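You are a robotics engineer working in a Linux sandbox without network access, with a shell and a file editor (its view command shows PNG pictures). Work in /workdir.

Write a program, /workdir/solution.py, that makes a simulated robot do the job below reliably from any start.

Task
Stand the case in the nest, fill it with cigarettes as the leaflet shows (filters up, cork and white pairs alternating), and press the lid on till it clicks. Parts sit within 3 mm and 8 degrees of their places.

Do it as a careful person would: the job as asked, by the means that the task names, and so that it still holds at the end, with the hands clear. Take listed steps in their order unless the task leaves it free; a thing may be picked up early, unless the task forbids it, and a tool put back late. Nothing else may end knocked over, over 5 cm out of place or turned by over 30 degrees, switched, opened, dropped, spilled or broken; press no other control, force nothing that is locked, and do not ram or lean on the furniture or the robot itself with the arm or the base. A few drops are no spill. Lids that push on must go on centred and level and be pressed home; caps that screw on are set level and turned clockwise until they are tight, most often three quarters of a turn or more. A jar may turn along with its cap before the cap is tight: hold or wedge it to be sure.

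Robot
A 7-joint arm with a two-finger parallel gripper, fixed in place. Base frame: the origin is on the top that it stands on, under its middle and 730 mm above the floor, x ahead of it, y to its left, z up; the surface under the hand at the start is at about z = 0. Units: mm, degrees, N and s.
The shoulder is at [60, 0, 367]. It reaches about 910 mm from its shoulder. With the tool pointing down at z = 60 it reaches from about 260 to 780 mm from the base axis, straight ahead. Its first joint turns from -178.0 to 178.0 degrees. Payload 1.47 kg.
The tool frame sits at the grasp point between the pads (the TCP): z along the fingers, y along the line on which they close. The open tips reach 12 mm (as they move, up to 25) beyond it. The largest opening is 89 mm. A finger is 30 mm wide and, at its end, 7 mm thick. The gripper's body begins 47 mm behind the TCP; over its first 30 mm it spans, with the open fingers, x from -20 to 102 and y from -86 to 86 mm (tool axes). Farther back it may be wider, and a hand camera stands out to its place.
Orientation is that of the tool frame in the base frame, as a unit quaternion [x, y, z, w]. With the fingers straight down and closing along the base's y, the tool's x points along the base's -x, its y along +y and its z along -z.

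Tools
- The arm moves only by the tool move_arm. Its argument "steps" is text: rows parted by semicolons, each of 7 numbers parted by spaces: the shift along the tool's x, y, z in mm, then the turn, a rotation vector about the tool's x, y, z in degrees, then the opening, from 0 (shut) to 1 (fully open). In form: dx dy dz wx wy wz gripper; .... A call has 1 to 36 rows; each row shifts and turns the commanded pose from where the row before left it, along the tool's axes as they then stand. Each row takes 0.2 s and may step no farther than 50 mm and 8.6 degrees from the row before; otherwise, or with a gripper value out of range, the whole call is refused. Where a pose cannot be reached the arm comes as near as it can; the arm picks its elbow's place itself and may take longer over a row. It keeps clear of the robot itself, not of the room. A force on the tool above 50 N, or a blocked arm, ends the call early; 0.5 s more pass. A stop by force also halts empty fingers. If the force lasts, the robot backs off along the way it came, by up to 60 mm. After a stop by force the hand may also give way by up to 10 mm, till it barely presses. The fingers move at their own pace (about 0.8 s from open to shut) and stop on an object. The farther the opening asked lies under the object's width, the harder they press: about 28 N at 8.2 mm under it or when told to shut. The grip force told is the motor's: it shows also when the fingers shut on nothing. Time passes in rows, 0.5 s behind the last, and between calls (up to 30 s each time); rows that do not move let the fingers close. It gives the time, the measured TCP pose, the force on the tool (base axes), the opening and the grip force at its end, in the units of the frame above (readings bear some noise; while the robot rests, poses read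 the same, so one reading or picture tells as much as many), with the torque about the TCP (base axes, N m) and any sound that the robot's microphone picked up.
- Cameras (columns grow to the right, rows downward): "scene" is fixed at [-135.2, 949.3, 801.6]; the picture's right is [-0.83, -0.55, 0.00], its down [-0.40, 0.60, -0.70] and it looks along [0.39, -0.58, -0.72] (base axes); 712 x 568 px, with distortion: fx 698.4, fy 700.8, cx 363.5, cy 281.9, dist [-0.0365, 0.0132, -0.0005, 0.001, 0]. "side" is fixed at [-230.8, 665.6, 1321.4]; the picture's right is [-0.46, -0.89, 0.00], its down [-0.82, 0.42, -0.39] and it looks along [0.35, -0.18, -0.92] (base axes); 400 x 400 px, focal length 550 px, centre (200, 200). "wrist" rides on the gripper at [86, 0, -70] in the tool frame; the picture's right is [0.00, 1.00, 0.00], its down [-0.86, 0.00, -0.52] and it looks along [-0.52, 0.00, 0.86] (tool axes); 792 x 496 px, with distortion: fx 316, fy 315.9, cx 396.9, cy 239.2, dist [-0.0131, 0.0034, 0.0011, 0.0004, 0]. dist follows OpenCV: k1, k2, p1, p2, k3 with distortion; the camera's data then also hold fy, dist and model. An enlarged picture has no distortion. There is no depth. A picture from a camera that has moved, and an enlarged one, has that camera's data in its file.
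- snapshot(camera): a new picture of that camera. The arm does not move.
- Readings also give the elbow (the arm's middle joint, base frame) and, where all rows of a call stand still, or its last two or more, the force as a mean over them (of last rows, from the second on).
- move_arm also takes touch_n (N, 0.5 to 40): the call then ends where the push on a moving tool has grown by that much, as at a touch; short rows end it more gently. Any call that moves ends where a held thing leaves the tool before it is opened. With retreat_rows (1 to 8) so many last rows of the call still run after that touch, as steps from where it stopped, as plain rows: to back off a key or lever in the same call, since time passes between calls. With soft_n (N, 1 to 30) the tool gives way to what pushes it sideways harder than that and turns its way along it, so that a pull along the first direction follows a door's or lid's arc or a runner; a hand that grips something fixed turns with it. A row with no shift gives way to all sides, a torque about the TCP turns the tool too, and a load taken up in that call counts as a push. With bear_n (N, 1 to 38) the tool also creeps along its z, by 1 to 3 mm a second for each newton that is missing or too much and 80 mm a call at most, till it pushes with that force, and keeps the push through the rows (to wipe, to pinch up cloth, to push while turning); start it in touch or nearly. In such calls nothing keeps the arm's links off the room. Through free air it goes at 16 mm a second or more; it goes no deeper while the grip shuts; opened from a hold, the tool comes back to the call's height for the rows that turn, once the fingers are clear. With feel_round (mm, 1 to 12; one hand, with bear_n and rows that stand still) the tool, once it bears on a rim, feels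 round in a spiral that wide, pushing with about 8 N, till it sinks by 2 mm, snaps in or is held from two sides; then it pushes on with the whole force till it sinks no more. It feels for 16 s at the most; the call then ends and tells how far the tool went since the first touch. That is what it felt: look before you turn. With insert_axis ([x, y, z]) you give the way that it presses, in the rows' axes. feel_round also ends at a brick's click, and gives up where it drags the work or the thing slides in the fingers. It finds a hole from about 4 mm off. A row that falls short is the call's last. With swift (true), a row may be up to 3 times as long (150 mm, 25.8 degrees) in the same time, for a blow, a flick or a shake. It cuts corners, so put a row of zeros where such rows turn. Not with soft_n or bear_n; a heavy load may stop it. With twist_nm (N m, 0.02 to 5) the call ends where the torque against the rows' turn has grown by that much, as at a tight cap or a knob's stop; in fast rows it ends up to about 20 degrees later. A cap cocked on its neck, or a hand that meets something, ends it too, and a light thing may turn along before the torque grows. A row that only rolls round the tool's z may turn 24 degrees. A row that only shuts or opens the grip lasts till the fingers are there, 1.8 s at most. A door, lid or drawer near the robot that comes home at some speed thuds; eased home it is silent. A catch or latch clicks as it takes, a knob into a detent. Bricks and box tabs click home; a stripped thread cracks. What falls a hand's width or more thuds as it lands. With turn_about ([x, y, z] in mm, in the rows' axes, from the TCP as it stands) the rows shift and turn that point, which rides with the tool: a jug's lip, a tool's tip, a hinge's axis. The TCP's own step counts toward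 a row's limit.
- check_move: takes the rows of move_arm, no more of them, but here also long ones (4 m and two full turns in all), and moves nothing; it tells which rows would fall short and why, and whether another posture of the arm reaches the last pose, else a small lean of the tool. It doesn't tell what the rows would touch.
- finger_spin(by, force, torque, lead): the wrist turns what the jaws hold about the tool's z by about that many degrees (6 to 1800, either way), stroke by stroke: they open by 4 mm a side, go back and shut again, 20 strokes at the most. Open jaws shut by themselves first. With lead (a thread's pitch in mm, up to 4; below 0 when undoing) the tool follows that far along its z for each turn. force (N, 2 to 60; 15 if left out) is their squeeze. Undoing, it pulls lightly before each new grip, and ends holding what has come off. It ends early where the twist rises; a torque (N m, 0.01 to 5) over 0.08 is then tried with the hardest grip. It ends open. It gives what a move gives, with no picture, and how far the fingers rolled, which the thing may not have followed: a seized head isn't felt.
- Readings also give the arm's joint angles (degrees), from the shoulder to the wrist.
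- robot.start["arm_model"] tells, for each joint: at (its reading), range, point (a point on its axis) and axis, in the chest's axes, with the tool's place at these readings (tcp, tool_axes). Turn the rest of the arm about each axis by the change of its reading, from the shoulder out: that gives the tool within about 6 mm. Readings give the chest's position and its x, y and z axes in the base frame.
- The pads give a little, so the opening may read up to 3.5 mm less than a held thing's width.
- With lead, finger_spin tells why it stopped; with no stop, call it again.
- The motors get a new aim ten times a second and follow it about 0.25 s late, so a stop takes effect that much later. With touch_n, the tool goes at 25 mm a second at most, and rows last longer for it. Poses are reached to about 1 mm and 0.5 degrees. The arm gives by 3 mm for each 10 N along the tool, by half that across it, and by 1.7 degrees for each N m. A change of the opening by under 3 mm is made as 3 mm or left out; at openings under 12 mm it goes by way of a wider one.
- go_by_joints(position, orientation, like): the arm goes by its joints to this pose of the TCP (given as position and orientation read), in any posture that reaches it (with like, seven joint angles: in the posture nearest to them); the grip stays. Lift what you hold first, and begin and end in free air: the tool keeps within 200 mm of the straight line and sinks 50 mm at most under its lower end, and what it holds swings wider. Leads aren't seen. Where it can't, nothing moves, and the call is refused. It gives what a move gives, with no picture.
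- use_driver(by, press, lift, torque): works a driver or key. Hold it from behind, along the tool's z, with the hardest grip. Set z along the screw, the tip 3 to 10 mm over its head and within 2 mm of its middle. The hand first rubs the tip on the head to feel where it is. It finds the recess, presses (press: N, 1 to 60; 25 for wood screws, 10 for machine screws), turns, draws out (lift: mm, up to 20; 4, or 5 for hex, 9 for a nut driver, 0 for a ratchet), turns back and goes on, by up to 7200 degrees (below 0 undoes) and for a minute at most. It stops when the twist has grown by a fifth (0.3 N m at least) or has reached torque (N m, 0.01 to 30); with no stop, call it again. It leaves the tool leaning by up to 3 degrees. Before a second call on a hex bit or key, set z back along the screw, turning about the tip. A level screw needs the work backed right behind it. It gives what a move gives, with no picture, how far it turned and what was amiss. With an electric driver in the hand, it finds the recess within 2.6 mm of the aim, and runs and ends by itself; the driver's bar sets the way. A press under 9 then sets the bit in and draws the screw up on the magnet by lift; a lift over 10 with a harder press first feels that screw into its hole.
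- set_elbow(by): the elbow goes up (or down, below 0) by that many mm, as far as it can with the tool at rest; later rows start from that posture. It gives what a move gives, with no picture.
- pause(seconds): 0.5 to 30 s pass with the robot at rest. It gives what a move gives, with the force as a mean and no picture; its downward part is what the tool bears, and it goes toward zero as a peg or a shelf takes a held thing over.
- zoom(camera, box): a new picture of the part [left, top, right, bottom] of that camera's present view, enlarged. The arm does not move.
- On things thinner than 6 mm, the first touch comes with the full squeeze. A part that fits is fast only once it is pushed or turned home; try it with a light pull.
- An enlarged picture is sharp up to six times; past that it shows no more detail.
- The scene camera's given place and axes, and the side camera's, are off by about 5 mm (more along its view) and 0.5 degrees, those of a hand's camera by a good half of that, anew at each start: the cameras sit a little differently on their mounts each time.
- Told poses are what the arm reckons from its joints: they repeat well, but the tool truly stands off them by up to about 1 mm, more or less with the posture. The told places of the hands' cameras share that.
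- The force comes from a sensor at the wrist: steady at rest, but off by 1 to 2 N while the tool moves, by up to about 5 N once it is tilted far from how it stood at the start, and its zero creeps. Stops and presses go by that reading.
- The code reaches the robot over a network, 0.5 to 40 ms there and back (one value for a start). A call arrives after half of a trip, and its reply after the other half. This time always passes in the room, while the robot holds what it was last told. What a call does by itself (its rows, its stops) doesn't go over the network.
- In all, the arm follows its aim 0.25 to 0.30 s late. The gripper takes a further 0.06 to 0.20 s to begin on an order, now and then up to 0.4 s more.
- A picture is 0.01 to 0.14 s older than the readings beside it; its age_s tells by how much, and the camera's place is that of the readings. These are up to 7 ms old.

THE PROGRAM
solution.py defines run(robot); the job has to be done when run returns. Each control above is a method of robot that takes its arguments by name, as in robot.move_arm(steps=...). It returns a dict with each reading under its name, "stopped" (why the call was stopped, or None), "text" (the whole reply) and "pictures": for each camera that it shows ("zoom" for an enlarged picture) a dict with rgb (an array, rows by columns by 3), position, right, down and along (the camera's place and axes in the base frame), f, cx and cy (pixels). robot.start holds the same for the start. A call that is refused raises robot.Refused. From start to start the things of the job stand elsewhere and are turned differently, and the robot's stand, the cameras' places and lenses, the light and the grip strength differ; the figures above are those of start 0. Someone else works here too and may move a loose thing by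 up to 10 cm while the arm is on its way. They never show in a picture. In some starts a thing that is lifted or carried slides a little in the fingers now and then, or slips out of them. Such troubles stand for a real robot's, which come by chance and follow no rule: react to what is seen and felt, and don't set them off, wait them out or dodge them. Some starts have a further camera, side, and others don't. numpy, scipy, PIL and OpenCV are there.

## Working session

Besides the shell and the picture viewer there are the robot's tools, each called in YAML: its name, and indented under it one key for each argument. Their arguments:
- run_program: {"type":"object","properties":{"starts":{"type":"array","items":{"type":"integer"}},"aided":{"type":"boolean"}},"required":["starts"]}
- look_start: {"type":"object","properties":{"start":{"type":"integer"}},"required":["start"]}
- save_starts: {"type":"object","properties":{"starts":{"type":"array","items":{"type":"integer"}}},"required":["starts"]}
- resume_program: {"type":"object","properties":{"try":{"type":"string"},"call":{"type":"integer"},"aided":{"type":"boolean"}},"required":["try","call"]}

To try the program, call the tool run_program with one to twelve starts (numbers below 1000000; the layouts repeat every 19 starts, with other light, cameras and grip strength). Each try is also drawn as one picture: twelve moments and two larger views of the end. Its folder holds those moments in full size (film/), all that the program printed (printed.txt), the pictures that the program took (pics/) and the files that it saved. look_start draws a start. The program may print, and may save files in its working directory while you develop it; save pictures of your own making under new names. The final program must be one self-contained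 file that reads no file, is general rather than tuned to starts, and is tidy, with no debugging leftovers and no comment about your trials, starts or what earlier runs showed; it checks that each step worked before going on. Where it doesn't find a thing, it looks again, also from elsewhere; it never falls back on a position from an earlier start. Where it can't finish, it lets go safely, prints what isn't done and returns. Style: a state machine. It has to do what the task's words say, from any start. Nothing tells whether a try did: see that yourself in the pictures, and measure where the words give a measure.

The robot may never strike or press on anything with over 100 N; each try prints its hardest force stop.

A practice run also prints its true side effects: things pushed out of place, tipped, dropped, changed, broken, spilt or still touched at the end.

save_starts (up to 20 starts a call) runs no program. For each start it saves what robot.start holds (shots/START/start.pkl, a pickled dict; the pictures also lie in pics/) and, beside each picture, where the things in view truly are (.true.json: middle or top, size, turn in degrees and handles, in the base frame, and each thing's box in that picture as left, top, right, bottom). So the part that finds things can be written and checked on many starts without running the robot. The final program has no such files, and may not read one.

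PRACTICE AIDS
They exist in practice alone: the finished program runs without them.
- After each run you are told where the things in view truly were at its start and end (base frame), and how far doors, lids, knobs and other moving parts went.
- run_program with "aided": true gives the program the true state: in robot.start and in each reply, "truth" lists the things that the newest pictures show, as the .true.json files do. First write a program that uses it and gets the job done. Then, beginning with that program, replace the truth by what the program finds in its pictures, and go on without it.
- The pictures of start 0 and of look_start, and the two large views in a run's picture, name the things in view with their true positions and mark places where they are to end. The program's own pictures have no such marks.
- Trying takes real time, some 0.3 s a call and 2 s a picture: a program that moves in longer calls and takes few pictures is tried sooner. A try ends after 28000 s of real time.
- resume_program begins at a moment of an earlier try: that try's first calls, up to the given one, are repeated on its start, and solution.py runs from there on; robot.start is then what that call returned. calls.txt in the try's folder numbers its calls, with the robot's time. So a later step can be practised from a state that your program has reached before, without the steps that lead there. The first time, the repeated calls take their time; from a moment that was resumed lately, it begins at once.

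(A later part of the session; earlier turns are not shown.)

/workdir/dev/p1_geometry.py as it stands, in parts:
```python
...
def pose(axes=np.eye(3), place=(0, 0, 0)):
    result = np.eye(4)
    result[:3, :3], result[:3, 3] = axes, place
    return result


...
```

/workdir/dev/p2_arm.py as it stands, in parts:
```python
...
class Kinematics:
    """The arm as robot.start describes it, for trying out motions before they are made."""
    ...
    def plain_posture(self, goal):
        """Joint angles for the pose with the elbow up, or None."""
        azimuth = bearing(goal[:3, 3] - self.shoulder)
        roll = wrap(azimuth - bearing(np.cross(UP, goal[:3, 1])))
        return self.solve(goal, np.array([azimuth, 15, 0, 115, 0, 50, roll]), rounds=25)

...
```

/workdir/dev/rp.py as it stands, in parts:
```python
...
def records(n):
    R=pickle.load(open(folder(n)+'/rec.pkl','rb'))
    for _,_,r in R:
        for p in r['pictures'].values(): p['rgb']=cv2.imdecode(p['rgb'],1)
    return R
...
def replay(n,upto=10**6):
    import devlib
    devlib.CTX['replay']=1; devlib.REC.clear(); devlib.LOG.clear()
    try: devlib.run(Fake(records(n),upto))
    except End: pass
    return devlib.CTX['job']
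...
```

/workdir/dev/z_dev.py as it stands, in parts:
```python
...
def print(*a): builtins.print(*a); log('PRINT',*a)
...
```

```bash
cd /workdir/dev; cat p6_planner.py p7_eyes.py
```

```text
# ---------------------------------------------------------------- planning

APPROACH, LIFT, HOVER = 55.0, 50.0, 70.0


def clearance(balls, boxes, enough=25.0, floor=0.0):
    """The least distance from the balls to the blocks and the table, counted up to enough."""
    bottoms = balls[:, 2] - balls[:, 3]
    least = min(enough, bottoms.min() - floor)
    low, high = (balls[:, :3] - balls[:, 3:]).min(0) - enough, (balls[:, :3] + balls[:, 3:]).max(0) + enough
    for box in boxes:
        if (box.bounds[0] < high).all() and (box.bounds[1] > low).all():
            near = balls[bottoms < box.bounds[1][2] + enough]
            least = min(least, (box.distance(near[:, :3]) - near[:, 3]).min())
    return least


@functools.cache
def sweep_balls(opening, width):
    """The room that the hand needs to come in open and shut on that width."""
    hand = hand_balls(opening)
    return np.vstack([hand, hand - (0, 0, APPROACH / 2, 0), skin_balls(finger_boxes(width), 7, 0)])


class Planner:
    """Chooses grasps and ways that the arm can reach and that touch nothing."""

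    def __init__(self, arm, bench):
        self.arm, self.bench, self.kinematics = arm, bench, arm.kinematics
        self.random = np.random.default_rng(0)
        self.whim = 0.0

    def load(self, thing, grip):
        return carry_balls(grip, skin_balls(thing.shape.boxes, 7, 0))

    def posture_along(self, poses, joints, boxes):
        """The joint angles at the end of the poses; None if the arm cannot follow them or is not clear."""
        for frame in poses:
            joints = self.kinematics.solve(frame, joints)
            if joints is None or clearance(self.kinematics.links(joints), boxes) < 12:
                return None
        return joints

    def way(self, start, joints, goal, balls, boxes, spare=1.0):
        """Poses from start to goal, up, round and down, with the joint angles at the end; or None."""
        def room(poses):
            return min(clearance(carry_balls(frame, balls), boxes) for frame in poses)

        def above(frame):
            rise = max(0, height - frame[2, 3])
            return shifted(frame, rise * (UP - inward * level(bearing(frame[:3, 3] - self.kinematics.shoulder))))

        if room([goal]) < spare:
            return None
        for height, inward in itertools.product((0, 190, 240, 290, 350, 420), (0, 0.6)):
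            first, last = above(start), above(goal)
            up = line(start, first) if gap(start, first)[0] else []
            down = line(last, goal) if gap(last, goal)[0] else []
            across = self.kinematics.swing(first, last)
            if room([first] + across) < 18 or room([start] + up) < min(8, room([start]) - 0.5):
                continue
            if down and room(down) < min(8, room([goal]) - 0.5):
                continue
            end = self.posture_along(up + across + down, joints, boxes)
            if end is not None:
                return up + across + down, end
        return None

    def route(self, goal, spare):
        """A way from where the tool is to the goal, for the hand and what it holds; or None."""
        bench, arm = self.bench, self.arm
        balls = hand_balls(arm.opening)
        if bench.held:
            balls = np.vstack([balls, self.load(bench.held, bench.grip)])
        found = self.way(arm.aim, arm.joints, goal, balls, bench.obstacles(), spare)
        return found and found[0]

    def strain(self, tools):
        """For many tool poses at once: how awkward each is for the arm; infinite if out of the question."""
        lean = np.degrees(np.arccos(np.clip(-tools[..., 2, 2], -1, 1)))
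        wrist = tools[..., :3, 3] - 300 * tools[..., :3, 2] - self.kinematics.shoulder
        stretch = np.linalg.norm(wrist, axis=-1)
        roll = np.abs(wrap(np.degrees(np.arctan2(wrist[..., 1], wrist[..., 0])
                                      - np.arctan2(tools[..., 0, 1], -tools[..., 1, 1]))))
        cost = lean / 10 + np.maximum(stretch - 660, 0) / 10 + np.maximum(300 - stretch, 0) / 15
        cost += roll / 150 + np.maximum(roll - 130, 0) / 8
        return np.where((lean < 68) & (stretch > 190) & (stretch < 745) & (roll < 170), cost, np.inf)

    def stance(self, tool, grasp, rise, boxes):
        """What it costs to stand at a grasp, back off from it and rise, with the joint angles; or None."""
        sweep = carry_balls(tool, sweep_balls(grasp.opening, grasp.width))
        room = clearance(sweep, boxes, enough=10)
        joints = self.kinematics.plain_posture(tool) if room > 0.6 else None
        if joints is None or any(self.posture_along(line(tool, end), joints, boxes) is None
                                 for end in (backed(tool, APPROACH), raised(tool, rise))):
            return None
        return 10 - room + self.bench.ground.depth(sweep) / 3, joints

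    def choose(self, thing, goals, sight=None):
        """The best grasp that serves both where the thing is and at one of the goals, with that goal; or None.

        sight is a point that the hand's camera should see on the way down."""
        grasps = thing.shape.grasps
        tools = np.array([grasp.tool for grasp in grasps])
        costs = self.strain(thing.frame @ tools) - [grasp.merit for grasp in grasps]
        costs = costs + self.whim * self.random.random(len(grasps)) + self.strain(np.array(goals)[:, None] @ tools)
        boxes = self.bench.obstacles(thing)

        @functools.cache
        def picking(k):
            own = clearance(carry_balls(tools[k], hand_balls(grasps[k].opening)), thing.shape.boxes, floor=-np.inf)
            return self.stance(thing.frame @ tools[k], grasps[k], LIFT, boxes) if own > 3 else None

        best, lowest, trials = None, np.inf, 0
        for g, k in zip(*np.unravel_index(np.argsort(costs, axis=None), costs.shape)):
            if costs[g, k] >= lowest or trials > (150 if best else 1200):
                break
            if not picking(k) or costs[g, k] + picking(k)[0] >= lowest:
                continue
            trials += 1
            tool = goals[g] @ tools[k]
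            placing = self.stance(tool, grasps[k], HOVER, boxes)
            if placing:
                eye = carry(raised(tool, HOVER / 2), CAMERA_MOUNT[:3, 3])
                blind = sight is not None and any(box.hides(eye, sight[None])[0] for box in boxes)
                cost = costs[g, k] + picking(k)[0] + placing[0] + 4 * blind
                balls = np.vstack([hand_balls(grasps[k].width), self.load(thing, inverse(tools[k]))])
                if cost < lowest and self.way(raised(thing.frame @ tools[k], LIFT), picking(k)[1],
                                              raised(tool, HOVER), balls, boxes):
                    best, lowest = (grasps[k], goals[g]), cost
        return best

    def waystations(self, thing):
        """Lists of poses on the bare table from which the thing is easier to take, the more useful list first."""
        shape, shoulder = thing.shape, self.kinematics.shoulder
        spots = self.bench.free_spots(shoulder, thing)
        standing = [shape.resting(np.eye(4), *spot[:2], yaw) for spot in spots for yaw in range(0, 360, 30)]
        lying = [shape.resting(pose(turn([90, 0, 0])) @ twin, *spot[:2], bearing(spot - shoulder) + yaw)
                 for spot in spots for twin in shape.twins[::len(shape.twins) // 2] for yaw in (-30, 0, 180, 210)]
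        return [goals for goals in (standing * isinstance(shape, Packet), lying) if goals]

    def viewpoints(self, target, distance, turns, pitch=0):
        """For each turn away from straight out: tool poses from which the hand's camera sees the target."""
        azimuth = bearing(target - self.kinematics.shoulder)
        aside = CAMERA_MOUNT[0, 3] - 0.34 * (distance - CAMERA_MOUNT[2, 3])
        for angle in turns:
            leaning = [turn(level(azimuth - 90) * lean) @ hand_axes(azimuth + angle, pitch) for lean in (0, 15, 30, 45, -20)]
            tools = [pose(axes, target - axes @ (aside, 0, distance)) for axes in leaning]
            yield [tool for tool in tools if not any(box.hides(carry(tool, CAMERA_MOUNT[:3, 3]), target[None])[0]
                                                     for box in self.bench.screens())]

    def go(self, goal, spare=1.0):
        """Move the tool by a free way to a goal that has that much room to spare; False if there is none."""
        arm = self.arm
        route = self.route(goal, spare)
        if route and not arm.follow(route):
            raise Setback("the arm was stopped on its way")
        return bool(route)

    def go_home(self, azimuth):
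        """Rise above everything and take up the plain posture."""
        arm, shoulder = self.arm, self.kinematics.shoulder
        home = pose(hand_axes(azimuth, 28), np.r_[shoulder[:2], 400] + level(azimuth) * 400)
        if not self.go(home):
            out = arm.tool[:3, 3] - shoulder
            arm.slide(UP * max(0, 400 - arm.tool[2, 3]) - level(bearing(out)) * max(0, np.hypot(*out[:2]) - 600), 40)
            arm.untwist(home)
        elif np.abs(arm.joints - self.kinematics.plain_posture(home)).max() > 25:
            arm.untwist(home)


# ---------------------------------------------------------------- looking


class Eyes:
    """Takes pictures, and keeps the poses of the things on the bench up to date."""

    def __init__(self, robot, arm, bench, planner):
        self.robot, self.arm, self.bench, self.planner = robot, arm, bench, planner
        self.cameras = {"wrist": Camera(), "scene": Camera()}
        self.lenses = {name: View(robot.start["pictures"][name], camera) for name, camera in self.cameras.items()}
        self.mount = inverse(arm.tool) @ self.lenses["wrist"].told

    def view(self, name, picture):
        arm = self.arm
        hand = hand_boxes(arm.width) if name == "scene" else finger_boxes(arm.width) + HAND_BODY[:1]
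        blinds = [box.at(arm.tool) for box in hand]
        if name == "scene":
            blinds += [Box(ball[:3] - 0.8 * ball[3], ball[:3] + 0.8 * ball[3]) for ball in arm.kinematics.links(arm.joints)]
        return View(picture, self.cameras[name], blinds)

    def wide(self, name="wrist"):
        return self.view(name, self.robot.snapshot(camera=name)["pictures"][name])

    def close(self, points, margin, name="wrist"):
        """An enlarged view of the points, with margin mm round them."""
        lens = self.lenses[name]
        eye = self.arm.tool @ self.mount @ lens.camera.offset if name == "wrist" else lens.frame
        pixels = lens.project(points, eye)
        border = margin * lens.focal / np.linalg.norm(points.mean(0) - eye[:3, 3])
        size = lens.size * np.clip(((np.ptp(pixels, axis=0) + 2 * border) / lens.size).max(), 1 / 6, 1)
        corner = np.clip((pixels.min(0) + pixels.max(0) - size) / 2, 0, lens.size - size)
        reply = self.robot.zoom(camera=name, box=[int(value) for value in (*corner, *(corner + size))])
        return self.view(name, reply["pictures"]["zoom"])

    def visit(self, target, distance, count, turns=(-50, 50, 0, -100, 100), pitch=0):
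        """Stop at up to count places from which the hand's camera sees the target."""
        if self.arm.joints[6] < 0:
            turns = [-angle for angle in turns]
        for tools in self.planner.viewpoints(target, distance, turns, pitch):
            if count and any(self.planner.go(tool, spare=22) for tool in tools):
                count -= 1
                yield

    def scan(self, target):
        """Wide views of the table round the target."""
        return [self.wide() for _ in self.visit(np.r_[target[:2], 30], 290, 2, (-45, 45, 0, -90, 90))]

    def survey(self, azimuth):
        """Wide views of the whole work place, from which the cameras' colours are learnt too."""
        views = []
        for angle in (-35, 0, 35):
            self.planner.go_home(azimuth + angle)
            views.append(self.wide())
        self.cameras["wrist"].table = table_colour(views)
        views.append(self.wide("scene"))
        self.cameras["scene"].table = table_colour(views[-1:])
        return views

    def calibrate(self):
        """Measure the nest from all sides, and with it how the hand's camera really sits."""
        nest, camera = self.bench.nest, self.cameras["wrist"]
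        corners = carry(nest.frame, NEST.corners)
        views = [self.close(corners, 14) for _ in self.visit(nest.centre, 125, 3, (-110, 0, 110, -60, 60))]
        views += [self.close(corners, 14) for _ in self.visit(nest.centre, 110, 2, (-60, 60, 0, -120, 120), pitch=22)]
        if len(views) < 3:
            raise Setback("the nest cannot be seen from enough sides")
        camera.offset = np.eye(4)
        frame = search(NEST, views, [nest.centre[:2]], 6, keep=1)[0][0]
        frame, share = fit_edges(NEST, frame, views, ON_THE_TABLE, 8, camera=camera)
        if share < 0.75 or paint_match(NEST, frame, views) < 0.5:
            camera.offset, nest.sure = np.eye(4), False
            raise Setback("the nest is not where it was seen")
        nest.frame = frame
        self.calibrate_scene()

    def calibrate_scene(self):
        """Shift the scene camera so that it sees the nest where the hand's camera does."""
        nest, camera = self.bench.nest, self.cameras["scene"]
        view = self.close(carry(nest.frame, NEST.corners), 35, "scene")
        seen = search(NEST, [view], [nest.centre[:2]], 9, keep=1)[0][0]
        camera.offset = inverse(view.told) @ shifted(view.frame, nest.centre - NEST.centre(seen))
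        fit_edges(NEST, nest.frame, [view], FIXED, 5, camera=camera)
        camera.doubt = (1, 1, 1, 0.03, 0.03, 0.1)

    def examine(self, thing, guess):
        """Look closely at the place of the guess; True if the thing is there."""
        shape, others = thing.shape, self.bench.obstacles(thing)
        corners = carry(guess, shape.corners)
        distance = max(150, corners[:, 2].max() + 100) - shape.centre(guess)[2]
        views = [self.close(corners, 28) for _ in self.visit(shape.centre(guess), distance, 2)]
        if not views:
            return False
        frame, share = identify(shape, guess, views, others)
        if share < 0.5 or paint_match(shape, frame, views, others) < 0.45:
            return False
        thing.frame, thing.sure = frame, True
        return True

    def locate(self, thing):
        """Measure the thing's pose: where it was last seen, else near there, else anywhere on the table."""
        thing.sure = False
        if self.examine(thing, thing.frame):
            return
        near, middle = thing.centre, self.bench.nest.centre
        for targets, area in (([near], (*near[:2], 220)), ([stand.centre for stand in self.bench.stands] + [middle], (*middle[:2], 600))):
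            views = [view for target in targets for view in self.scan(target)] + [self.wide("scene")]
            for guess in self.bench.suggestions(thing, views, area)[:3]:
                if self.examine(thing, guess):
                    return
        raise Setback(f"the {thing.shape.name} is not to be found")

    def confirm(self, thing, view, doubt, hunt):
        """Refine the pose of a thing that should be in the view; a setback if it is not there."""
        others = self.bench.obstacles(thing) + (self.bench.held.solids() if self.bench.held else [])
        frame, share = fit_edges(thing.shape, thing.frame, [view], doubt, hunt, others)
        if share < 0.45 or paint_match(thing.shape, frame, [view], others) < 0:
            thing.sure = False
            raise Setback(f"the {thing.shape.name} is not where it was seen")
        thing.frame = frame

    def compare(self, target=None, doubt=None):
        """Measure how the held thing sits in the fingers, and where the target under it is."""
        bench, tool, thing = self.bench, self.arm.tool, self.bench.held
        thing.frame = tool @ bench.grip
        points = carry(thing.frame, thing.shape.corners)
        if target:
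            points = np.vstack([points, carry(target.frame, target.shape.boxes[-1].corners())])
        views = [self.close(points, 8)]
        if target:
            self.confirm(target, views[0], doubt, 2.5)
            scene = self.close(points, 10, "scene")
            before = scene.camera.offset
            if fit_edges(target.shape, target.frame, [scene], FIXED, 2.5, bench.obstacles(target) + thing.solids(), camera=scene.camera)[1] > 0.55:
                views.append(scene)
            else:
                scene.camera.offset = before
        pads = backed(tool, -15)
        starts = [nudged(pads, (0, 0, 0, 0, angle, 0)) @ inverse(pads) @ thing.frame for angle in (0, -4, 4, -9, 9)]
        fits = [fit_edges(thing.shape, start, views, IN_THE_FINGERS, 5, bench.obstacles(), about=pads) for start in starts]
        frame, share = max(fits, key=lambda fit: fit[1] - gap(fit[0], thing.frame)[1] / 200)
        if share < 0.45:
            raise Setback(f"the {thing.shape.name} cannot be made out in the fingers")
        thing.frame, bench.grip = frame, inverse(tool) @ frame
```

```bash
cd /workdir/dev; cat p8_job.py z_dev.py build.sh rp.py; ls -la ../runs/014_start0 ../runs/014_start3 ../runs/013_start0
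```

```text
# ---------------------------------------------------------------- the job

PATTERN = [("cork", -2), ("cork", 0), ("cork", 2), ("white", -1), ("white", 1)]
CASE_SEAT = flat_pose(0, 0, NEST_FLOOR, 0)
LID_SEAT = flat_pose(0, 0, CASE_SHOULDER, 0)
PATIENCE = 25


def seat_error(thing, seat):
    """How far a thing is from a seat: sideways, upwards, and in the angle of its upright axis."""
    frame = inverse(seat) @ thing.frame
    return np.hypot(*frame[:2, 3]), frame[2, 3], tilt(frame)


class Job:
    """The state machine. Each state is a method that returns the next state."""

    def __init__(self, robot):
        self.arm, self.bench = Arm(robot), Bench()
        self.planner = Planner(self.arm, self.bench)
        self.eyes = Eyes(robot, self.arm, self.bench, self.planner)
        self.cells = {}
        self.setbacks = 0

    def run(self):
        state = self.survey
        while state:
            try:
                state = state()
            except Setback as setback:
                print(f"{state.__name__}: {setback}")
                self.setbacks += 1
                if self.setbacks > 2:
                    return
                self.recover()

    def recover(self):
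        arm, bench = self.arm, self.bench
        if bench.held:
            bench.held.sure = False
        bench.held = None
        arm.open_to(min(arm.width + 16, FULL_OPENING))
        arm.slide(UP * 60)

    # ---- states

    def survey(self):
        bench, eyes, scene = self.bench, self.eyes, self.eyes.lenses["scene"].frame
        watched = scene[:3, 3] - scene[:3, 2] * scene[2, 3] / scene[2, 2]
        bench.things, bench.leaflet = [], None
        self.arm.open_to(FULL_OPENING)
        views = eyes.survey(bearing(watched - self.arm.kinematics.shoulder) + 20 * np.sin(2.0 * self.setbacks))
        stands = find_stands(views, (*watched[:2], 800))
        if not stands:
            raise Setback("the stands are not to be found")
        middle = np.mean([frame[:2, 3] for frame in stands.values()], axis=0)
        leaflet = find_leaflet(views, (*middle, 450))
        if leaflet is None:
            raise Setback("the leaflet is not to be found")
        bench.leaflet = bench.add(LEAFLET, leaflet)
        bench.stands = [bench.add(STANDS[kind], frame) for kind, frame in stands.items()]
        bench.cigarettes = [bench.add(CIGARETTES[kind], frame @ slot) for kind, frame in stands.items() for slot in STANDS[kind].slots]
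        for stand in bench.stands:
            views += eyes.scan(stand.centre)
        found = []
        for shape in (NEST, CASE, LID):
            guesses = bench.suggestions(Thing(shape, None), views, (*middle, 550))
            if not guesses:
                raise Setback(f"the {shape.name} is not to be found")
            found.append(bench.add(shape, guesses[0]))
        bench.nest, bench.case, bench.lid = found
        bench.ground = Ground(views, bench.obstacles())
        return self.calibrate

    def calibrate(self):
        if not self.bench.nest.sure:
            self.eyes.locate(self.bench.nest)
        self.eyes.calibrate()
        return self.seat_case

    def seat_case(self):
        case, nest = self.bench.case, self.bench.nest
        if not nest.sure:
            self.eyes.locate(nest)
        self.eyes.locate(case)
        aside, above, leaning = seat_error(case, nest.frame @ CASE_SEAT)
        if aside < 3 and abs(above) < 2.5 and leaning < 3:
            return self.fill
        if self.fetch(case, nest.frame @ CASE_SEAT):
            self.lower(nest, CASE_SEAT, [36], ON_THE_TABLE, 10)
            self.let_go()
        return self.seat_case

    def fill(self):
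        bench, case = self.bench, self.bench.case
        if not case.sure:
            return self.seat_case
        shoulder = self.arm.kinematics.shoulder
        rows = sorted((-1, 1), key=lambda row: np.linalg.norm(carry(case.frame, cell_place(0, row)) - shoulder))
        empty = [(kind, column, row) for kind, column in PATTERN for row in rows if (column, row) not in self.cells]
        if not empty:
            return self.cover
        kind, column, row = empty[0]
        loose = [thing for thing in bench.cigarettes if thing.shape.kind == kind and thing not in self.cells.values()]
        cigarette = min(loose, key=lambda thing: (thing.sure, np.linalg.norm(thing.centre - shoulder)))
        if not cigarette.sure:
            self.eyes.locate(cigarette)
        seat = pose(place=cell_place(column, row) + UP * CASE_FLOOR)
        if self.fetch(cigarette, raised(case.frame @ seat, 40), carry(case.frame, cell_place(column, row) + UP * (CASE_HEIGHT + 1))):
            self.lower(case, seat, [114, 76], IN_THE_NEST, 54)
            self.let_go()
            cigarette.frame = case.frame @ seat
            self.eyes.confirm(cigarette, self.eyes.close(carry(case.frame, block(72, 35, 60, 104).corners()), 8), (1, 1, 1.5, 1, 1, 0.01), 2)
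            self.cells[column, row] = cigarette
        return self.fill

    def cover(self):
        case, lid = self.bench.case, self.bench.lid
        self.eyes.locate(lid)
        aside, above, leaning = seat_error(lid, case.frame @ LID_SEAT)
        if aside < 3 and above < 12 and leaning < 6:
            return self.press
        if self.fetch(lid, case.frame @ LID_SEAT):
            self.lower(case, LID_SEAT, [54], IN_THE_NEST, 11)
            self.let_go()
        return self.cover

    def press(self):
        arm, lid = self.arm, self.bench.lid
        top = carry(lid.frame, UP * LID_HEIGHT)
        tools = [pose(hand_axes(bearing(lid.frame[:3, 0]) + angle), top + UP * (finger_reach(0) + 15)) for angle in (0, 180)]
        arm.open_to(0)
        self.travel(min(tools, key=self.planner.strain))
        arm.slide(-UP * 20, 3, touch_n=4)
        for force in (10, 20, 30, 38):
            arm.follow([arm.aim] * 8, bear_n=force)
            print(force, arm.tool[2, 3] - finger_reach(0), arm.force, arm.clicks)
            if arm.clicks:
                break
        arm.slide(UP * 60)
        self.eyes.locate(lid)
        print(seat_error(lid, self.bench.case.frame @ LID_SEAT))
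        return None

    # ---- handling

    def fetch(self, thing, goal, sight=None):
        """Pick the thing up so that it can be brought to the goal.

        Where no grasp allows that, it is set down in a handier way instead, and the answer is False."""
        plan = self.planner.choose(thing, [goal @ twin for twin in thing.shape.twins], sight)
        if plan:
            self.pick(thing, *plan)
            return True
        for goals in self.planner.waystations(thing):
            plan = self.planner.choose(thing, goals)
            if plan:
                self.pick(thing, *plan)
                self.lower(None, plan[1], [25], enough=4)
                self.let_go()
                return False
        thing.sure = False
        raise Setback(f"the {thing.shape.name} cannot be taken")

    def travel(self, goal):
        if not self.planner.go(goal):
            self.planner.go_home(bearing(self.arm.tool[:3, 3] - self.arm.kinematics.shoulder))
            if not self.planner.go(goal):
                raise Setback("there is no free way")

    def pick(self, thing, grasp, goal):
        arm, bench, shape = self.arm, self.bench, thing.shape
        self.goal = goal
        arm.opening = grasp.opening
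        self.travel(backed(thing.frame @ grasp.tool, APPROACH))
        racked = isinstance(shape, Cigarette) and tilt(thing.frame) < 10
        view = self.eyes.close(carry(thing.frame, shape.corners), 16)
        self.eyes.confirm(thing, view, (5, 5, 0.3, 0.3, 0.3, 0.01) if racked else (1.5, 1.5, 1.5, 1, 1, 1), 10 if racked else 4)
        tool = thing.frame @ grasp.tool
        arm.follow(line(arm.aim, backed(tool, APPROACH - 12), 5) + line(backed(tool, APPROACH - 12), tool, 5), touch_n=5)
        thing.sure = False
        if gap(arm.tool, tool)[0] > 3.5:
            raise Setback(f"the fingers met something on their way to the {shape.name}")
        if not arm.grip(grasp.width, shape.squeeze):
            raise Setback(f"the fingers missed the {shape.name}")
        bench.held, bench.grip = thing, inverse(arm.tool) @ thing.frame
        bench.grip[1, 3] = inverse(grasp.tool)[1, 3]
        self.grasp = grasp
        if not arm.slide(UP * LIFT, 15):
            raise Setback(f"the {shape.name} does not come free")

    def lower(self, target, seat, heights, doubt=None, enough=3):
        """Line the held thing up over its seat on the target at each height, and lower it till it touches.

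        It has to get within enough of the seat, and goes as much farther as the fingers have room."""
        arm, bench, thing = self.arm, self.bench, self.bench.held
        base = target.frame if target else np.eye(4)
        seat = min((seat @ twin for twin in thing.shape.twins), key=lambda option: gap(base @ option, self.goal)[1])

        def over(height):
            return raised((target.frame if target else base) @ seat, height) @ inverse(bench.grip)

        self.travel(over(heights[0]))
        for height in heights + heights[-1:] * 3:
            if not arm.move(over(height), 5, touch_n=3):
                continue
            expected = over(height)
            self.eyes.compare(target, doubt)
            if gap(expected, over(height))[0] > 3 or height != heights[-1]:
                arm.move(over(height), 5)
                continue
            boxes, balls = bench.obstacles(), sweep_balls(self.grasp.opening, self.grasp.width)
            end = next((end for end in range(-1, enough, 2) if clearance(carry_balls(over(end), balls), boxes) > 4), -1 if enough < 20 else enough - 4)
            arm.follow([over(height)] + line(over(height), over(end), 5), touch_n=4)
            thing.frame = arm.tool @ bench.grip
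            if arm.tool[2, 3] - over(0)[2, 3] < enough:
                return
            arm.slide(UP * (over(height)[2, 3] - arm.tool[2, 3]), 10)
        raise Setback(f"the {thing.shape.name} does not go in")

    def let_go(self):
        arm, bench = self.arm, self.bench
        bench.held.frame, bench.held = arm.tool @ bench.grip, None
        arm.open_to(self.grasp.opening)
        arm.slide(-arm.tool[:3, 2] * APPROACH)


def run(robot):
    Job(robot).run()


# ================= DEV ONLY
import pickle, time, builtins, traceback
np.set_printoptions(linewidth=200,precision=1,suppress=True)
LOG=[]; REC=[]; CTX={}
def log(*a): LOG.append(f"[{len(REC)-1}] "+' '.join(str(x) for x in a))
class Rec:
    def __init__(s,robot): s.r=robot; s.start=robot.start; s.Refused=robot.Refused; s.truth={}; REC.append(('start',{},robot.start))
    def __getattr__(s,n):
        def f(**k):
            r=getattr(s.r,n)(**k); REC.append((n,k,r))
            if r.get('stopped') or 'click' in r['text'] or 'thud' in r['text']: log('  REPLY',n,(r['stopped'] or '')[:70],r.get('position'),'|', [l for l in r['text'].split('\n') if 'sound' in l or 'click' in l or 'thud' in l], r.get('contact_force'),r.get('width'))
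            return r
        return f
def truth_err(shape,frame):
    T=next((r['truth'] for n,k,r in REC[::-1] if 'truth' in r),None)
    if T is None: return ''
    T=T['things'] if isinstance(T,dict) else T
    key={'case':'cigarette case','lid':'case lid','nest':'packing nest'}.get(shape.name,shape.name.replace(' ','-tipped '))
    c=[t for t in T if t['name']==key and 'centre' in t]
    if not c: return ''
    t=min(c,key=lambda t:np.linalg.norm(shape.centre(frame)-t['centre']))
    return f"err {shape.centre(frame)-t['centre']} tilt {t['tilt']}"
def spy(cls,name,after):
    old=getattr(cls,name)
    def f(self,*a,**k):
        t0=time.process_time(); r=old(self,*a,**k); after(self,r,time.process_time()-t0,*a,**k); return r
    f.__name__=name; setattr(cls,name,f)
_fit=fit_edges; FITS=[]
def fit_edges(shape,frame,views,doubt,hunt,others=(),about=None,camera=None):
    r=_fit(shape,frame,views,doubt,hunt,others,about,camera); CTX['fit']=(shape,frame,r[0],r[1],views,others); return r
def desc(tag):
    shape,prior,f,q,views,others=CTX['fit']
    log(tag,shape.name,shape.centre(f),f'tilt {tilt(f):.1f} moved',shape.centre(f)-shape.centre(prior),f'{gap(f,prior)[1]:.1f}deg q{q:.2f} m{paint_match(shape,f,views,others):.2f}',truth_err(shape,f))
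def wrap_try(cls,name):
    old=getattr(cls,name)
    def f(self,*a,**k):
        try: return old(self,*a,**k)
        finally: desc(name)
    setattr(cls,name,f)
wrap_try(Eyes,'confirm')
_cmp=Eyes.compare
def compare(s,*a,**k):
    t=s.bench.held; b=s.arm.tool@s.bench.grip
    try: _cmp(s,*a,**k)
    finally:
        sh,_,_,_,views,others=CTX['fit']; f=t.frame
        if sh is t.shape: CTX['fit']=(sh,b,f,_fit(sh,f,views,FIXED,0,others)[1],views,others); desc(f'  held({len(views)})')
Eyes.compare=compare
spy(Eyes,'calibrate_scene',lambda s,r,t:desc('scene cal'))
_ident=identify
def identify(shape,guess,views,others=()):
    r=_ident(shape,guess,views,others); CTX['fit']=(shape,guess,r[0],r[1],views,others); desc('identify'); return r
spy(Eyes,'calibrate',lambda s,r,t:(log('  cam',s.cameras['wrist'].offset[:3,3],np.round(turn_vector(s.cameras['wrist'].offset[:3,:3])*10))))
def _ch(s,r,t,thing,goals,sight=None):
    if not r: return log('choose',thing.shape.name,len(goals),'NONE',f'{t:.1f}s')
    a,b=thing.frame@r[0].tool,r[1]@r[0].tool
    log('choose',thing.shape.name,len(goals),f'w{r[0].width:.0f} lean {180-tilt(a):.0f}/{180-tilt(b):.0f} head {bearing(a[:3,0]):.0f}/{bearing(b[:3,0]):.0f} to',r[1][:3,3],f'{t:.1f}s')
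spy(Planner,'choose',_ch)
spy(Arm,'untwist',lambda s,r,t,g:log('untwist'))
spy(Arm,'grip',lambda s,r,t,*a:log('grip',r,s.width))
spy(Job,'let_go',lambda s,r,t,*a:log('let go'))
spy(Job,'lower',lambda s,r,t,*a,**k:log('lowered',s.bench.held.shape.name,s.bench.held.frame[:3,3],s.arm.force))
def print(*a): builtins.print(*a); log('PRINT',*a)
def run(robot):
    t0=time.process_time()
    try: CTX['job']=job=Job(Rec(robot)); job.run()
    except Exception: log(traceback.format_exc()); builtins.print(traceback.format_exc()[-600:])
    finally:
        builtins.print(f'calls {len(REC)} cpu {time.process_time()-t0:.0f}')
        if not CTX.get('replay'):
            open('log.txt','w').write('\n'.join(LOG)+'\n')
            pickle.dump([(n,k,{**r,'pictures':{a:{**p,'rgb':cv2.imencode('.png',p['rgb'])[1]} for a,p in (r.get('pictures') or {}).items()}}) for n,k,r in REC],open('rec.pkl','wb'))
cd /workdir/dev; cat $(ls p[0-9]_*.py) > lib.py; cat lib.py z_dev.py > devlib.py
[ "$1" = dev ] && cp devlib.py ../solution.py
[ "$1" = final ] && cp lib.py ../solution.py
python -c "import devlib"
"""replay a recorded try offline: python rp.py RUN [upto]"""
import sys,glob,pickle,cv2,numpy as np
def folder(n): return sorted(glob.glob(f'/workdir/runs/{n}*'))[-1]
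def records(n):
    R=pickle.load(open(folder(n)+'/rec.pkl','rb'))
    for _,_,r in R:
        for p in r['pictures'].values(): p['rgb']=cv2.imdecode(p['rgb'],1)
    return R
class End(BaseException): pass
class Fake:
    Refused=RuntimeError
    def __init__(s,R,upto): s.R=R; s.k=0; s.start=R[0][2]; s.upto=upto
    def __getattr__(s,n):
        def f(**k):
            if s.k+1>=min(len(s.R),s.upto+1): raise End
            s.k+=1
            if s.R[s.k][0]!=n: print('DIVERGED at',s.k,n,s.R[s.k][0]); raise End
            return s.R[s.k][2]
        return f
def replay(n,upto=10**6):
    import devlib
    devlib.CTX['replay']=1; devlib.REC.clear(); devlib.LOG.clear()
    try: devlib.run(Fake(records(n),upto))
    except End: pass
    return devlib.CTX['job']
if __name__=='__main__':
    from mont import mont
    R=records(sys.argv[1]); idx=eval(sys.argv[2]); idx=[i for i in idx if i<len(R) and R[i][2]['pictures']]
    mont([list(R[i][2]['pictures'].values())[0]['rgb'] for i in idx],int(sys.argv[3]),int(sys.argv[4]),labels=idx)
../runs/013_start0:
total 33020
drwxr-xr-x  4 agent agent     4096 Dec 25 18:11 .
drwxr-xr-x 40 agent agent     4096 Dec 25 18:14 ..
-rw-r--r--  1 agent agent     4058 Jan  1  1970 calls.txt
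drwxr-xr-x  2 agent agent     4096 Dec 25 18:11 film
-rw-r--r--  1 agent agent  1381130 Jan  1  1970 film.png
-rw-r--r--  1 agent agent     7211 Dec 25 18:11 log.txt
drwxr-xr-x  2 agent agent     4096 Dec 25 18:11 pics
-rw-r--r--  1 agent agent      117 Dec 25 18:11 printed.txt
-rw-r--r--  1 agent agent 32312170 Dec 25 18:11 rec.pkl
-rw-r--r--  1 agent agent    80254 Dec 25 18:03 solution.py

../runs/014_start0:
total 96
drwxr-xr-x  4 agent agent  4096 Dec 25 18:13 .
drwxr-xr-x 40 agent agent  4096 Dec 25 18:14 ..
drwxr-xr-x  2 agent agent  4096 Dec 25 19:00 .link
drwxr-xr-x  2 agent agent  4096 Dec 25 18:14 pics
-rw-r--r--  1 agent agent     0 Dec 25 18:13 printed.txt
-rw-r--r--  1 agent agent 80322 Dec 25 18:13 solution.py

../runs/014_start3:
total 3716
drwxr-xr-x  4 agent agent    4096 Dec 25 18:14 .
drwxr-xr-x 40 agent agent    4096 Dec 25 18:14 ..
-rw-r--r--  1 agent agent     102 Jan  1  1970 calls.txt
drwxr-xr-x  2 agent agent    4096 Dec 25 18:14 film
-rw-r--r--  1 agent agent 1043889 Jan  1  1970 film.png
-rw-r--r--  1 agent agent    1551 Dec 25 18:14 log.txt
drwxr-xr-x  2 agent agent    4096 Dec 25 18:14 pics
-rw-r--r--  1 agent agent     615 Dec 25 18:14 printed.txt
-rw-r--r--  1 agent agent 2648943 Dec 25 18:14 rec.pkl
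-rw-r--r--  1 agent agent   80322 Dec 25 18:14 solution.py
```

```bash
cd /workdir; dmesg 2>/dev/null | tail -5; ls -la runs/014_start0/.link runs/014_start0/pics | head -30; cat runs/014_start3/log.txt; ps aux --sort=-rss | head -5; cd dev; /usr/bin/time -v python -c "
import rp
j=rp.replay('013',30)
" 2>&1 | egrep "Maximum res|Elapsed|DIVER"; python - <<'E'
import resource,time
import rp
t=time.time()
R=rp.records('013'); print(resource.getrusage(0).ru_maxrss/1e3); del R
j=rp.replay('013',30)
print(resource.getrusage(0).ru_maxrss/1e3,time.time()-t)
E
```

```text
runs/014_start0/.link:
total 148
drwxr-xr-x 2 agent agent 4096 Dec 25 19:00 .
drwxr-xr-x 4 agent agent 4096 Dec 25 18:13 ..
-rw-r--r-- 1 agent agent 3491 Jan  1  1970 answer0
-rw-r--r-- 1 agent agent 2873 Jan  1  1970 answer1
-rw-r--r-- 1 agent agent 2416 Jan  1  1970 answer10
-rw-r--r-- 1 agent agent 3410 Jan  1  1970 answer11
-rw-r--r-- 1 agent agent 2559 Jan  1  1970 answer12
-rw-r--r-- 1 agent agent 3423 Jan  1  1970 answer13
-rw-r--r-- 1 agent agent 2570 Jan  1  1970 answer14
-rw-r--r-- 1 agent agent 3419 Jan  1  1970 answer15
-rw-r--r-- 1 agent agent 2570 Jan  1  1970 answer16
-rw-r--r-- 1 agent agent 3425 Jan  1  1970 answer2
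-rw-r--r-- 1 agent agent 2570 Jan  1  1970 answer3
-rw-r--r-- 1 agent agent 3123 Jan  1  1970 answer4
-rw-r--r-- 1 agent agent 2274 Jan  1  1970 answer5
-rw-r--r-- 1 agent agent 2835 Jan  1  1970 answer6
-rw-r--r-- 1 agent agent 1988 Jan  1  1970 answer7
-rw-r--r-- 1 agent agent 1988 Jan  1  1970 answer8
-rw-r--r-- 1 agent agent 3263 Jan  1  1970 answer9
-rw-r--r-- 1 agent agent  106 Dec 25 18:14 call1
-rw-r--r-- 1 agent agent   64 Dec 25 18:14 call10
-rw-r--r-- 1 agent agent  677 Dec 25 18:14 call11
-rw-r--r-- 1 agent agent   64 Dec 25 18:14 call12
-rw-r--r-- 1 agent agent  774 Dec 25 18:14 call13
-rw-r--r-- 1 agent agent   64 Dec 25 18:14 call14
-rw-r--r-- 1 agent agent  758 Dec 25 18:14 call15
-rw-r--r-- 1 agent agent   64 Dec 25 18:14 call16
-rw-r--r-- 1 agent agent  699 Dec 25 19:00 call17
[6] Traceback (most recent call last):
  File "solution.py", line 1647, in run
    try: CTX['job']=job=Job(Rec(robot)); job.run()
                                         ~~~~~~~^^
  File "solution.py", line 1379, in run
    state = state()
  File "solution.py", line 1402, in survey
    views = eyes.survey(bearing(watched - self.arm.kinematics.shoulder) + 20 * np.sin(2.0 * self.setbacks))
  File "solution.py", line 1257, in survey
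    self.planner.go_home(azimuth + angle)
    ~~~~~~~~~~~~~~~~~~~~^^^^^^^^^^^^^^^^^
  File "solution.py", line 1201, in go_home
    arm.untwist(home)
    ~~~~~~~~~~~^^^^^^
  File "solution.py", line 1607, in f
    t0=time.process_time(); r=old(self,*a,**k); after(self,r,time.process_time()-t0,*a,**k); return r
                              ~~~^^^^^^^^^^^^^
  File "solution.py", line 355, in untwist
    self.read(self.robot.go_by_joints(position=goal[:3, 3].tolist(), like=like.tolist(),
              ~~~~~~~~~~~~~~~~~~~~~~~^^^^^^^^^^^^^^^^^^^^^^^^^^^^^^^^^^^^^^^^^^^^^^^^^^^
                                      orientation=Rotation.from_matrix(goal[:3, :3]).as_quat().tolist()))
                                      ^^^^^^^^^^^^^^^^^^^^^^^^^^^^^^^^^^^^^^^^^^^^^^^^^^^^^^^^^^^^^^^^^^
  File "solution.py", line 1591, in f
    r=getattr(s.r,n)(**k); REC.append((n,k,r))
           ~~~~~~~~~~~~^^
Refused: it found no way there; nothing moved

USER       PID %CPU %MEM    VSZ   RSS TTY      STAT START   TIME COMMAND
root         1  0.5  0.3  65080 13084 ?        S<Ll 16:40   0:44 /process_api --firecracker-init --addr 0.0.0.0:2024 --max-ws-buffer-size 32768 --block-local-connections --log-vsock-port 5002 --control-vsock-port 5001 --listen-vsock-port 2024 --tcp-readiness-only --auth-required
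agent     3018  0.0  0.1   7112  4204 ?        R    19:02   0:00 ps aux --sort=-rss
agent      444  0.0  0.0   6000  3512 ?        Ss   16:40   0:00 bash /dev/fd/3
130.932
DIVERGED at 17 move_arm set_elbow
calls 17 cpu 27
556.384 28.204010725021362
```

```bash
cd /workdir/dev; python - <<'E'
import rp, numpy as np, devlib as L
R=rp.records('014_start3')
for i,(n,k,r) in enumerate(R):
    print(i,n,r.get('position'),r.get('joint angles'),r.get('elbow'))
K=L.Kinematics(R[0][2])
for i in (2,4,6):
    r=R[i][2]
    if 'position' in r:
        T=L.pose(L.Rotation.from_quat(r['orientation']).as_matrix(),r['position']); print(K.plain_posture(T))
print(R[0][2]['arm_model']['range'])
E
cat ../runs/013_start0/log.txt | cut -c1-170 | head -70
```

```text
0 start [178.0, 399.8, 273.8] [66.8, -6.3, 6.6, 133.1, 0.9, 53.2, -107.2] [62.0, 19.9, 664.1]
1 move_arm [178.2, 399.7, 273.8] [66.8, -6.3, 6.6, 133.1, 0.9, 53.2, -107.2] [62.0, 19.9, 664.1]
2 move_arm [340.7, 285.6, 400.1] [34.7, -36.6, 9.6, 147.3, 10.0, 41.0, -7.6] [-54.0, -68.0, 633.2]
3 snapshot None None None
4 move_arm [124.9, 394.6, 399.8] [59.4, -38.1, 18.7, 146.8, 19.3, 42.9, -14.4] [-27.0, -113.0, 628.0]
5 snapshot None None None
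6 move_arm [125.4, 394.4, 399.6] [59.4, -38.1, 18.5, 146.9, 19.4, 42.8, -14.5] [-25.9, -113.0, 628.1]
[ 45.5 -36.1  -0.  147.5   0.2  40.4  -0.1]
[ 80.7 -36.    0.  147.4  -0.1  40.8   0.3]
[ 80.6 -36.1  -0.  147.5   0.1  40.7   0.1]
[[-175.0, 175.0], [-116.0, 118.0], [-175.0, 175.0], [-3.0, 181.0], [-175.0, 175.0], [-95.0, 178.0], [-175.0, 175.0]]
[17] elbow [ 74.3 -34.7 -21.8 147.1 -13.4  66.2 -27.8]
[22] elbow [ 99.3  26.4 -32.4 120.3  22.3  38.9 -15.7]
[25] elbow [ 94.9  29.5 -26.7 113.7  19.5  41.3  98.6]
[30] scene cal nest [263.6 479.7  17.8] tilt 0.0 moved [ 0. -0. -0.] 0.0deg q0.90 m0.95 err [-0.4 -0.3 -0.2] tilt 0
[30]   cam [ 3.3 -0.6  1.3] [-1. -3. -1.]
[31] elbow [ 23.6  28.4  32.2 129.1  18.8  21.5 -92.9]
[34] elbow [ 33.7 -27.   17.2 167.6  12.7  39.  -61.9]
[36] identify case [234.3 214.5  45.2] tilt 5.8 moved [ 0.4 -0.1 -3.5] 179.8deg q0.74 m0.80 err [-2.7 -1.5 -1.8] tilt 0
[36] choose case 2 w35 lean 13/15 head 143/27 to [263.6 479.7  13.8] 0.2s
[37] elbow [ 46.  -26.3   8.8 167.6   6.4  38.6  47.9]
[39] confirm case [234.4 215.1  46.6] tilt 5.6 moved [0.2 0.6 1.3] 0.3deg q0.64 m0.80 err [-2.6 -0.9 -0.4] tilt 0
[45] grip True 34.1
[48] confirm nest [263.4 479.4  17.8] tilt 0.0 moved [-0.2 -0.3 -0. ] 0.0deg q0.95 m0.98 err [-0.6 -0.6 -0.2] tilt 0
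[49]   held(2) case [261.4 480.1  95.7] tilt 2.8 moved [-1.8 -1.1  2.5] 3.0deg q0.83 m0.66 err [-0.6  0.1  1.7] tilt 2
[53] confirm nest [263.4 479.4  17.8] tilt 0.0 moved [ 0.  0. -0.] 0.0deg q0.80 m0.99 err [-0.6 -0.6 -0.2] tilt 0
[54]   held(2) case [263.7 480.   86.3] tilt 0.4 moved [0.4 0.4 0.3] 0.2deg q0.79 m0.71 err [-0.3  0.   1.3] tilt 1
[58]   REPLY move_arm stopped in row 10: the force on the tool changed by as much as was ask [270.3, 483.6, 72.3] | [] [0.2, 0.0, 0.9] 34.1
[60] let go
[64] identify case [263.7 479.   50.6] tilt 0.6 moved [ 0.9 -0.6 -0.5] 179.8deg q0.79 m0.83 err [-0.3 -0.   0.6] tilt 0
[64] choose cork cigarette 24 w8 lean 0/1 head 76/72 to [244.5 461.7  58.4] 0.0s
[66] confirm cork cigarette [224.4 619.3  61. ] tilt 0.1 moved [ 2.2 -1.7  0. ] 0.1deg q1.00 m0.66 err [-0.6 -0.7  0. ] tilt 0
[72] grip True 7.7
[75] confirm case [263.2 479.2  50.5] tilt 0.5 moved [-0.5  0.3 -0. ] 0.1deg q0.64 m0.85 err [-0.8  0.2  0.5] tilt 0
[76]   held(2) cork cigarette [244.  462.1 187.2] tilt 0.4 moved [-0.1  1.2  1.2] 0.3deg q0.93 m0.93 err [0.  0.1 2.2] tilt 1
[80] confirm case [263.2 479.1  50.5] tilt 0.4 moved [ 0.  -0.1 -0. ] 0.1deg q0.68 m0.86 err [-0.8  0.1  0.5] tilt 0
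[81]   held(2) cork cigarette [244.1 461.4 177.8] tilt 0.9 moved [0.2 0.3 0.3] 0.1deg q0.95 m0.97 err [0.1 0.4 1.8] tilt 1
[86] confirm case [263.5 479.   50.5] tilt 0.4 moved [ 0.2 -0.1  0. ] 0.1deg q0.79 m0.87 err [-0.5  0.   0.5] tilt 0
[87]   held(2) cork cigarette [244.  461.1 143. ] tilt 0.4 moved [-0.  -0.7 -0.4] 0.1deg q0.94 m0.94 err [0.  0.1 1. ] tilt 1
[91]   REPLY move_arm stopped in row 20: the force on the tool changed by as much as was ask [242.2, 461.5, 124.8] | [] [0.3, 0.1, 0.4] 7.7
[93] let go
[94] confirm cork cigarette [244.  461.4  68.7] tilt 0.2 moved [ 0.2 -0.4  0.3] 0.4deg q0.95 m0.48 err [0.  0.4 0.7] tilt 0
[94] choose cork cigarette 24 w8 lean 0/0 head 76/72 to [238.4 473.   58.3] 0.0s
[96] confirm cork cigarette [304.7 619.3  61. ] tilt 0.1 moved [ 2.6 -2.6 -0. ] 0.1deg q1.00 m0.72 err [-0.3 -0.7 -0. ] tilt 0
[102] grip True 7.7
[105] confirm case [263.5 479.   50.5] tilt 0.4 moved [ 0. -0. -0.] 0.2deg q0.71 m0.93 err [-0.5  0.   0.5] tilt 0
[106]   held(2) cork cigarette [238.6 474.7 187.9] tilt 0.5 moved [0.4 1.3 1.6] 0.4deg q0.91 m0.90 err [0.6 0.7 1.9] tilt 1
[110] confirm case [263.5 478.9  50.5] tilt 0.3 moved [ 0.  -0.2 -0. ] 0.1deg q0.78 m0.89 err [-0.5 -0.1  0.5] tilt 0
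[111]   held(2) cork cigarette [237.3 473.  177.8] tilt 0.2 moved [-0.3 -0.7 -0.4] 0.3deg q0.88 m0.92 err [0.3 0.  1.8] tilt 1
[116] confirm case [263.5 478.8  50.5] tilt 0.3 moved [-0.  -0.1 -0. ] 0.1deg q0.78 m0.95 err [-0.5 -0.2  0.5] tilt 0
[117]   held(2) cork cigarette [238.8 473.1 144.3] tilt 0.5 moved [-0.3  0.  -0.3] 0.3deg q0.89 m0.88 err [-0.2  0.1  1.3] tilt 1
[123] let go
[124] confirm cork cigarette [238.1 472.6  68.3] tilt 0.1 moved [-0.1 -0.2 -0.1] 0.3deg q0.98 m0.42 err [-0.9 -0.4  0.3] tilt 0
[124] choose cork cigarette 24 w8 lean 10/10 head 76/72 to [266.5 473.3  58.5] 0.0s
[126] confirm cork cigarette [224.6 674.4  61. ] tilt 0.1 moved [ 3.1 -1.5 -0. ] 0.1deg q1.00 m0.45 err [-0.4 -0.6 -0. ] tilt 0
[132] grip True 7.7
[135] confirm case [263.3 478.8  50.4] tilt 0.3 moved [-0.2  0.  -0. ] 0.1deg q0.74 m0.86 err [-0.7 -0.2  0.4] tilt 0
[136]   held(2) cork cigarette [265.5 474.  187.2] tilt 0.6 moved [0.  0.8 1.1] 0.3deg q0.87 m0.94 err [-0.5 -0.   1.2] tilt 1
[141] confirm case [263.4 478.6  50.4] tilt 0.3 moved [ 0.2 -0.2  0. ] 0.1deg q0.83 m0.90 err [-0.6 -0.4  0.4] tilt 0
[142]   held(2) cork cigarette [265.4 473.3 144.1] tilt 0.9 moved [-0.2 -0.5 -0.3] 0.3deg q0.98 m0.92 err [0.4 0.3 1.1] tilt 1
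[148] let go
[149] confirm cork cigarette [266.3 473.3  68.1] tilt 0.2 moved [ 0.   0.4 -0.4] 0.6deg q0.90 m0.23 err [-0.7 -0.7  0.1] tilt 0
[149] PRINT fill: the cork cigarette is not where it was seen
[155] identify cork cigarette [266.2 473.5  68.3] tilt 0.4 moved [-0.1  0.6 -0.1] 0.7deg q1.00 m0.52 err [-0.8 -0.5  0.3] tilt 0
[155] choose cork cigarette 24 w8 lean 0/0 head 27/72 to [266.4 473.2  58.4] 0.2s
[157] confirm cork cigarette [266.1 473.2  68.4] tilt 0.3 moved [-0.1 -0.3  0. ] 0.0deg q1.00 m0.35 err [-0.9 -0.8  0.4] tilt 0
[163] grip True 7.9
[166] confirm case [263.  479.1  50.4] tilt 0.4 moved [-0.4  0.5 -0. ] 0.1deg q0.72 m0.88 err [-1.   0.1  0.4] tilt 0
[167]   held(2) cork cigarette [265.9 474.1 187.3] tilt 0.8 moved [0.  1.6 1.6] 0.3deg q0.89 m1.00 err [-0.1  0.1  1.3] tilt 1
[171] confirm case [263.2 479.   50.4] tilt 0.4 moved [ 0.2 -0.1 -0. ] 0.1deg q0.73 m0.89 err [-0.8  0.   0.4] tilt 0
[172]   held(2) cork cigarette [265.1 473.5 177.5] tilt 0.9 moved [ 0.1 -0.3 -0.4] 0.0deg q0.89 m0.98 err [0.1 0.5 1.5] tilt 1
[177] confirm case [263.3 479.   50.4] tilt 0.4 moved [ 0.1 -0.  -0. ] 0.1deg q0.80 m0.89 err [-0.7 -0.   0.4] tilt 0
[178]   held(2) cork cigarette [265.3 472.4 142.6] tilt 0.7 moved [-0.  -0.  -0.1] 0.3deg q0.90 m0.94 err [0.3 0.4 0.6] tilt 1
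[183] let go
[184] confirm cork cigarette [266.  473.6  68. ] tilt 0.2 moved [-0.3  0.4 -0.3] 0.2deg q0.83 m0.31 err [-0.   1.6  0. ] tilt 0
[184] choose cork cigarette 24 w8 lean 10/10 head 76/72 to [260.4 484.8  58.4] 0.1s
[186] confirm cork cigarette [304.8 674.3  61. ] tilt 0.1 moved [ 3.2 -2.6 -0. ] 0.1deg q1.00 m0.45 err [-0.2 -0.7 -0. ] tilt 0
[192] grip True 7.7
[195] confirm case [263.  478.5  50.4] tilt 0.5 moved [-0.3 -0.5  0. ] 0.1deg q0.79 m0.88 err [-1.  -0.5  0.4] tilt 0
[196]   held(2) cork cigarette [259.5 483.1 185.6] tilt 0.9 moved [0.1 0.4 1.6] 0.1deg q0.90 m0.98 err [-0.5  0.1  1.6] tilt 1
[200] confirm case [263.3 478.9  50.4] tilt 0.5 moved [ 0.3  0.4 -0. ] 0.0deg q0.77 m0.89 err [-0.7 -0.1  0.4] tilt 0
```

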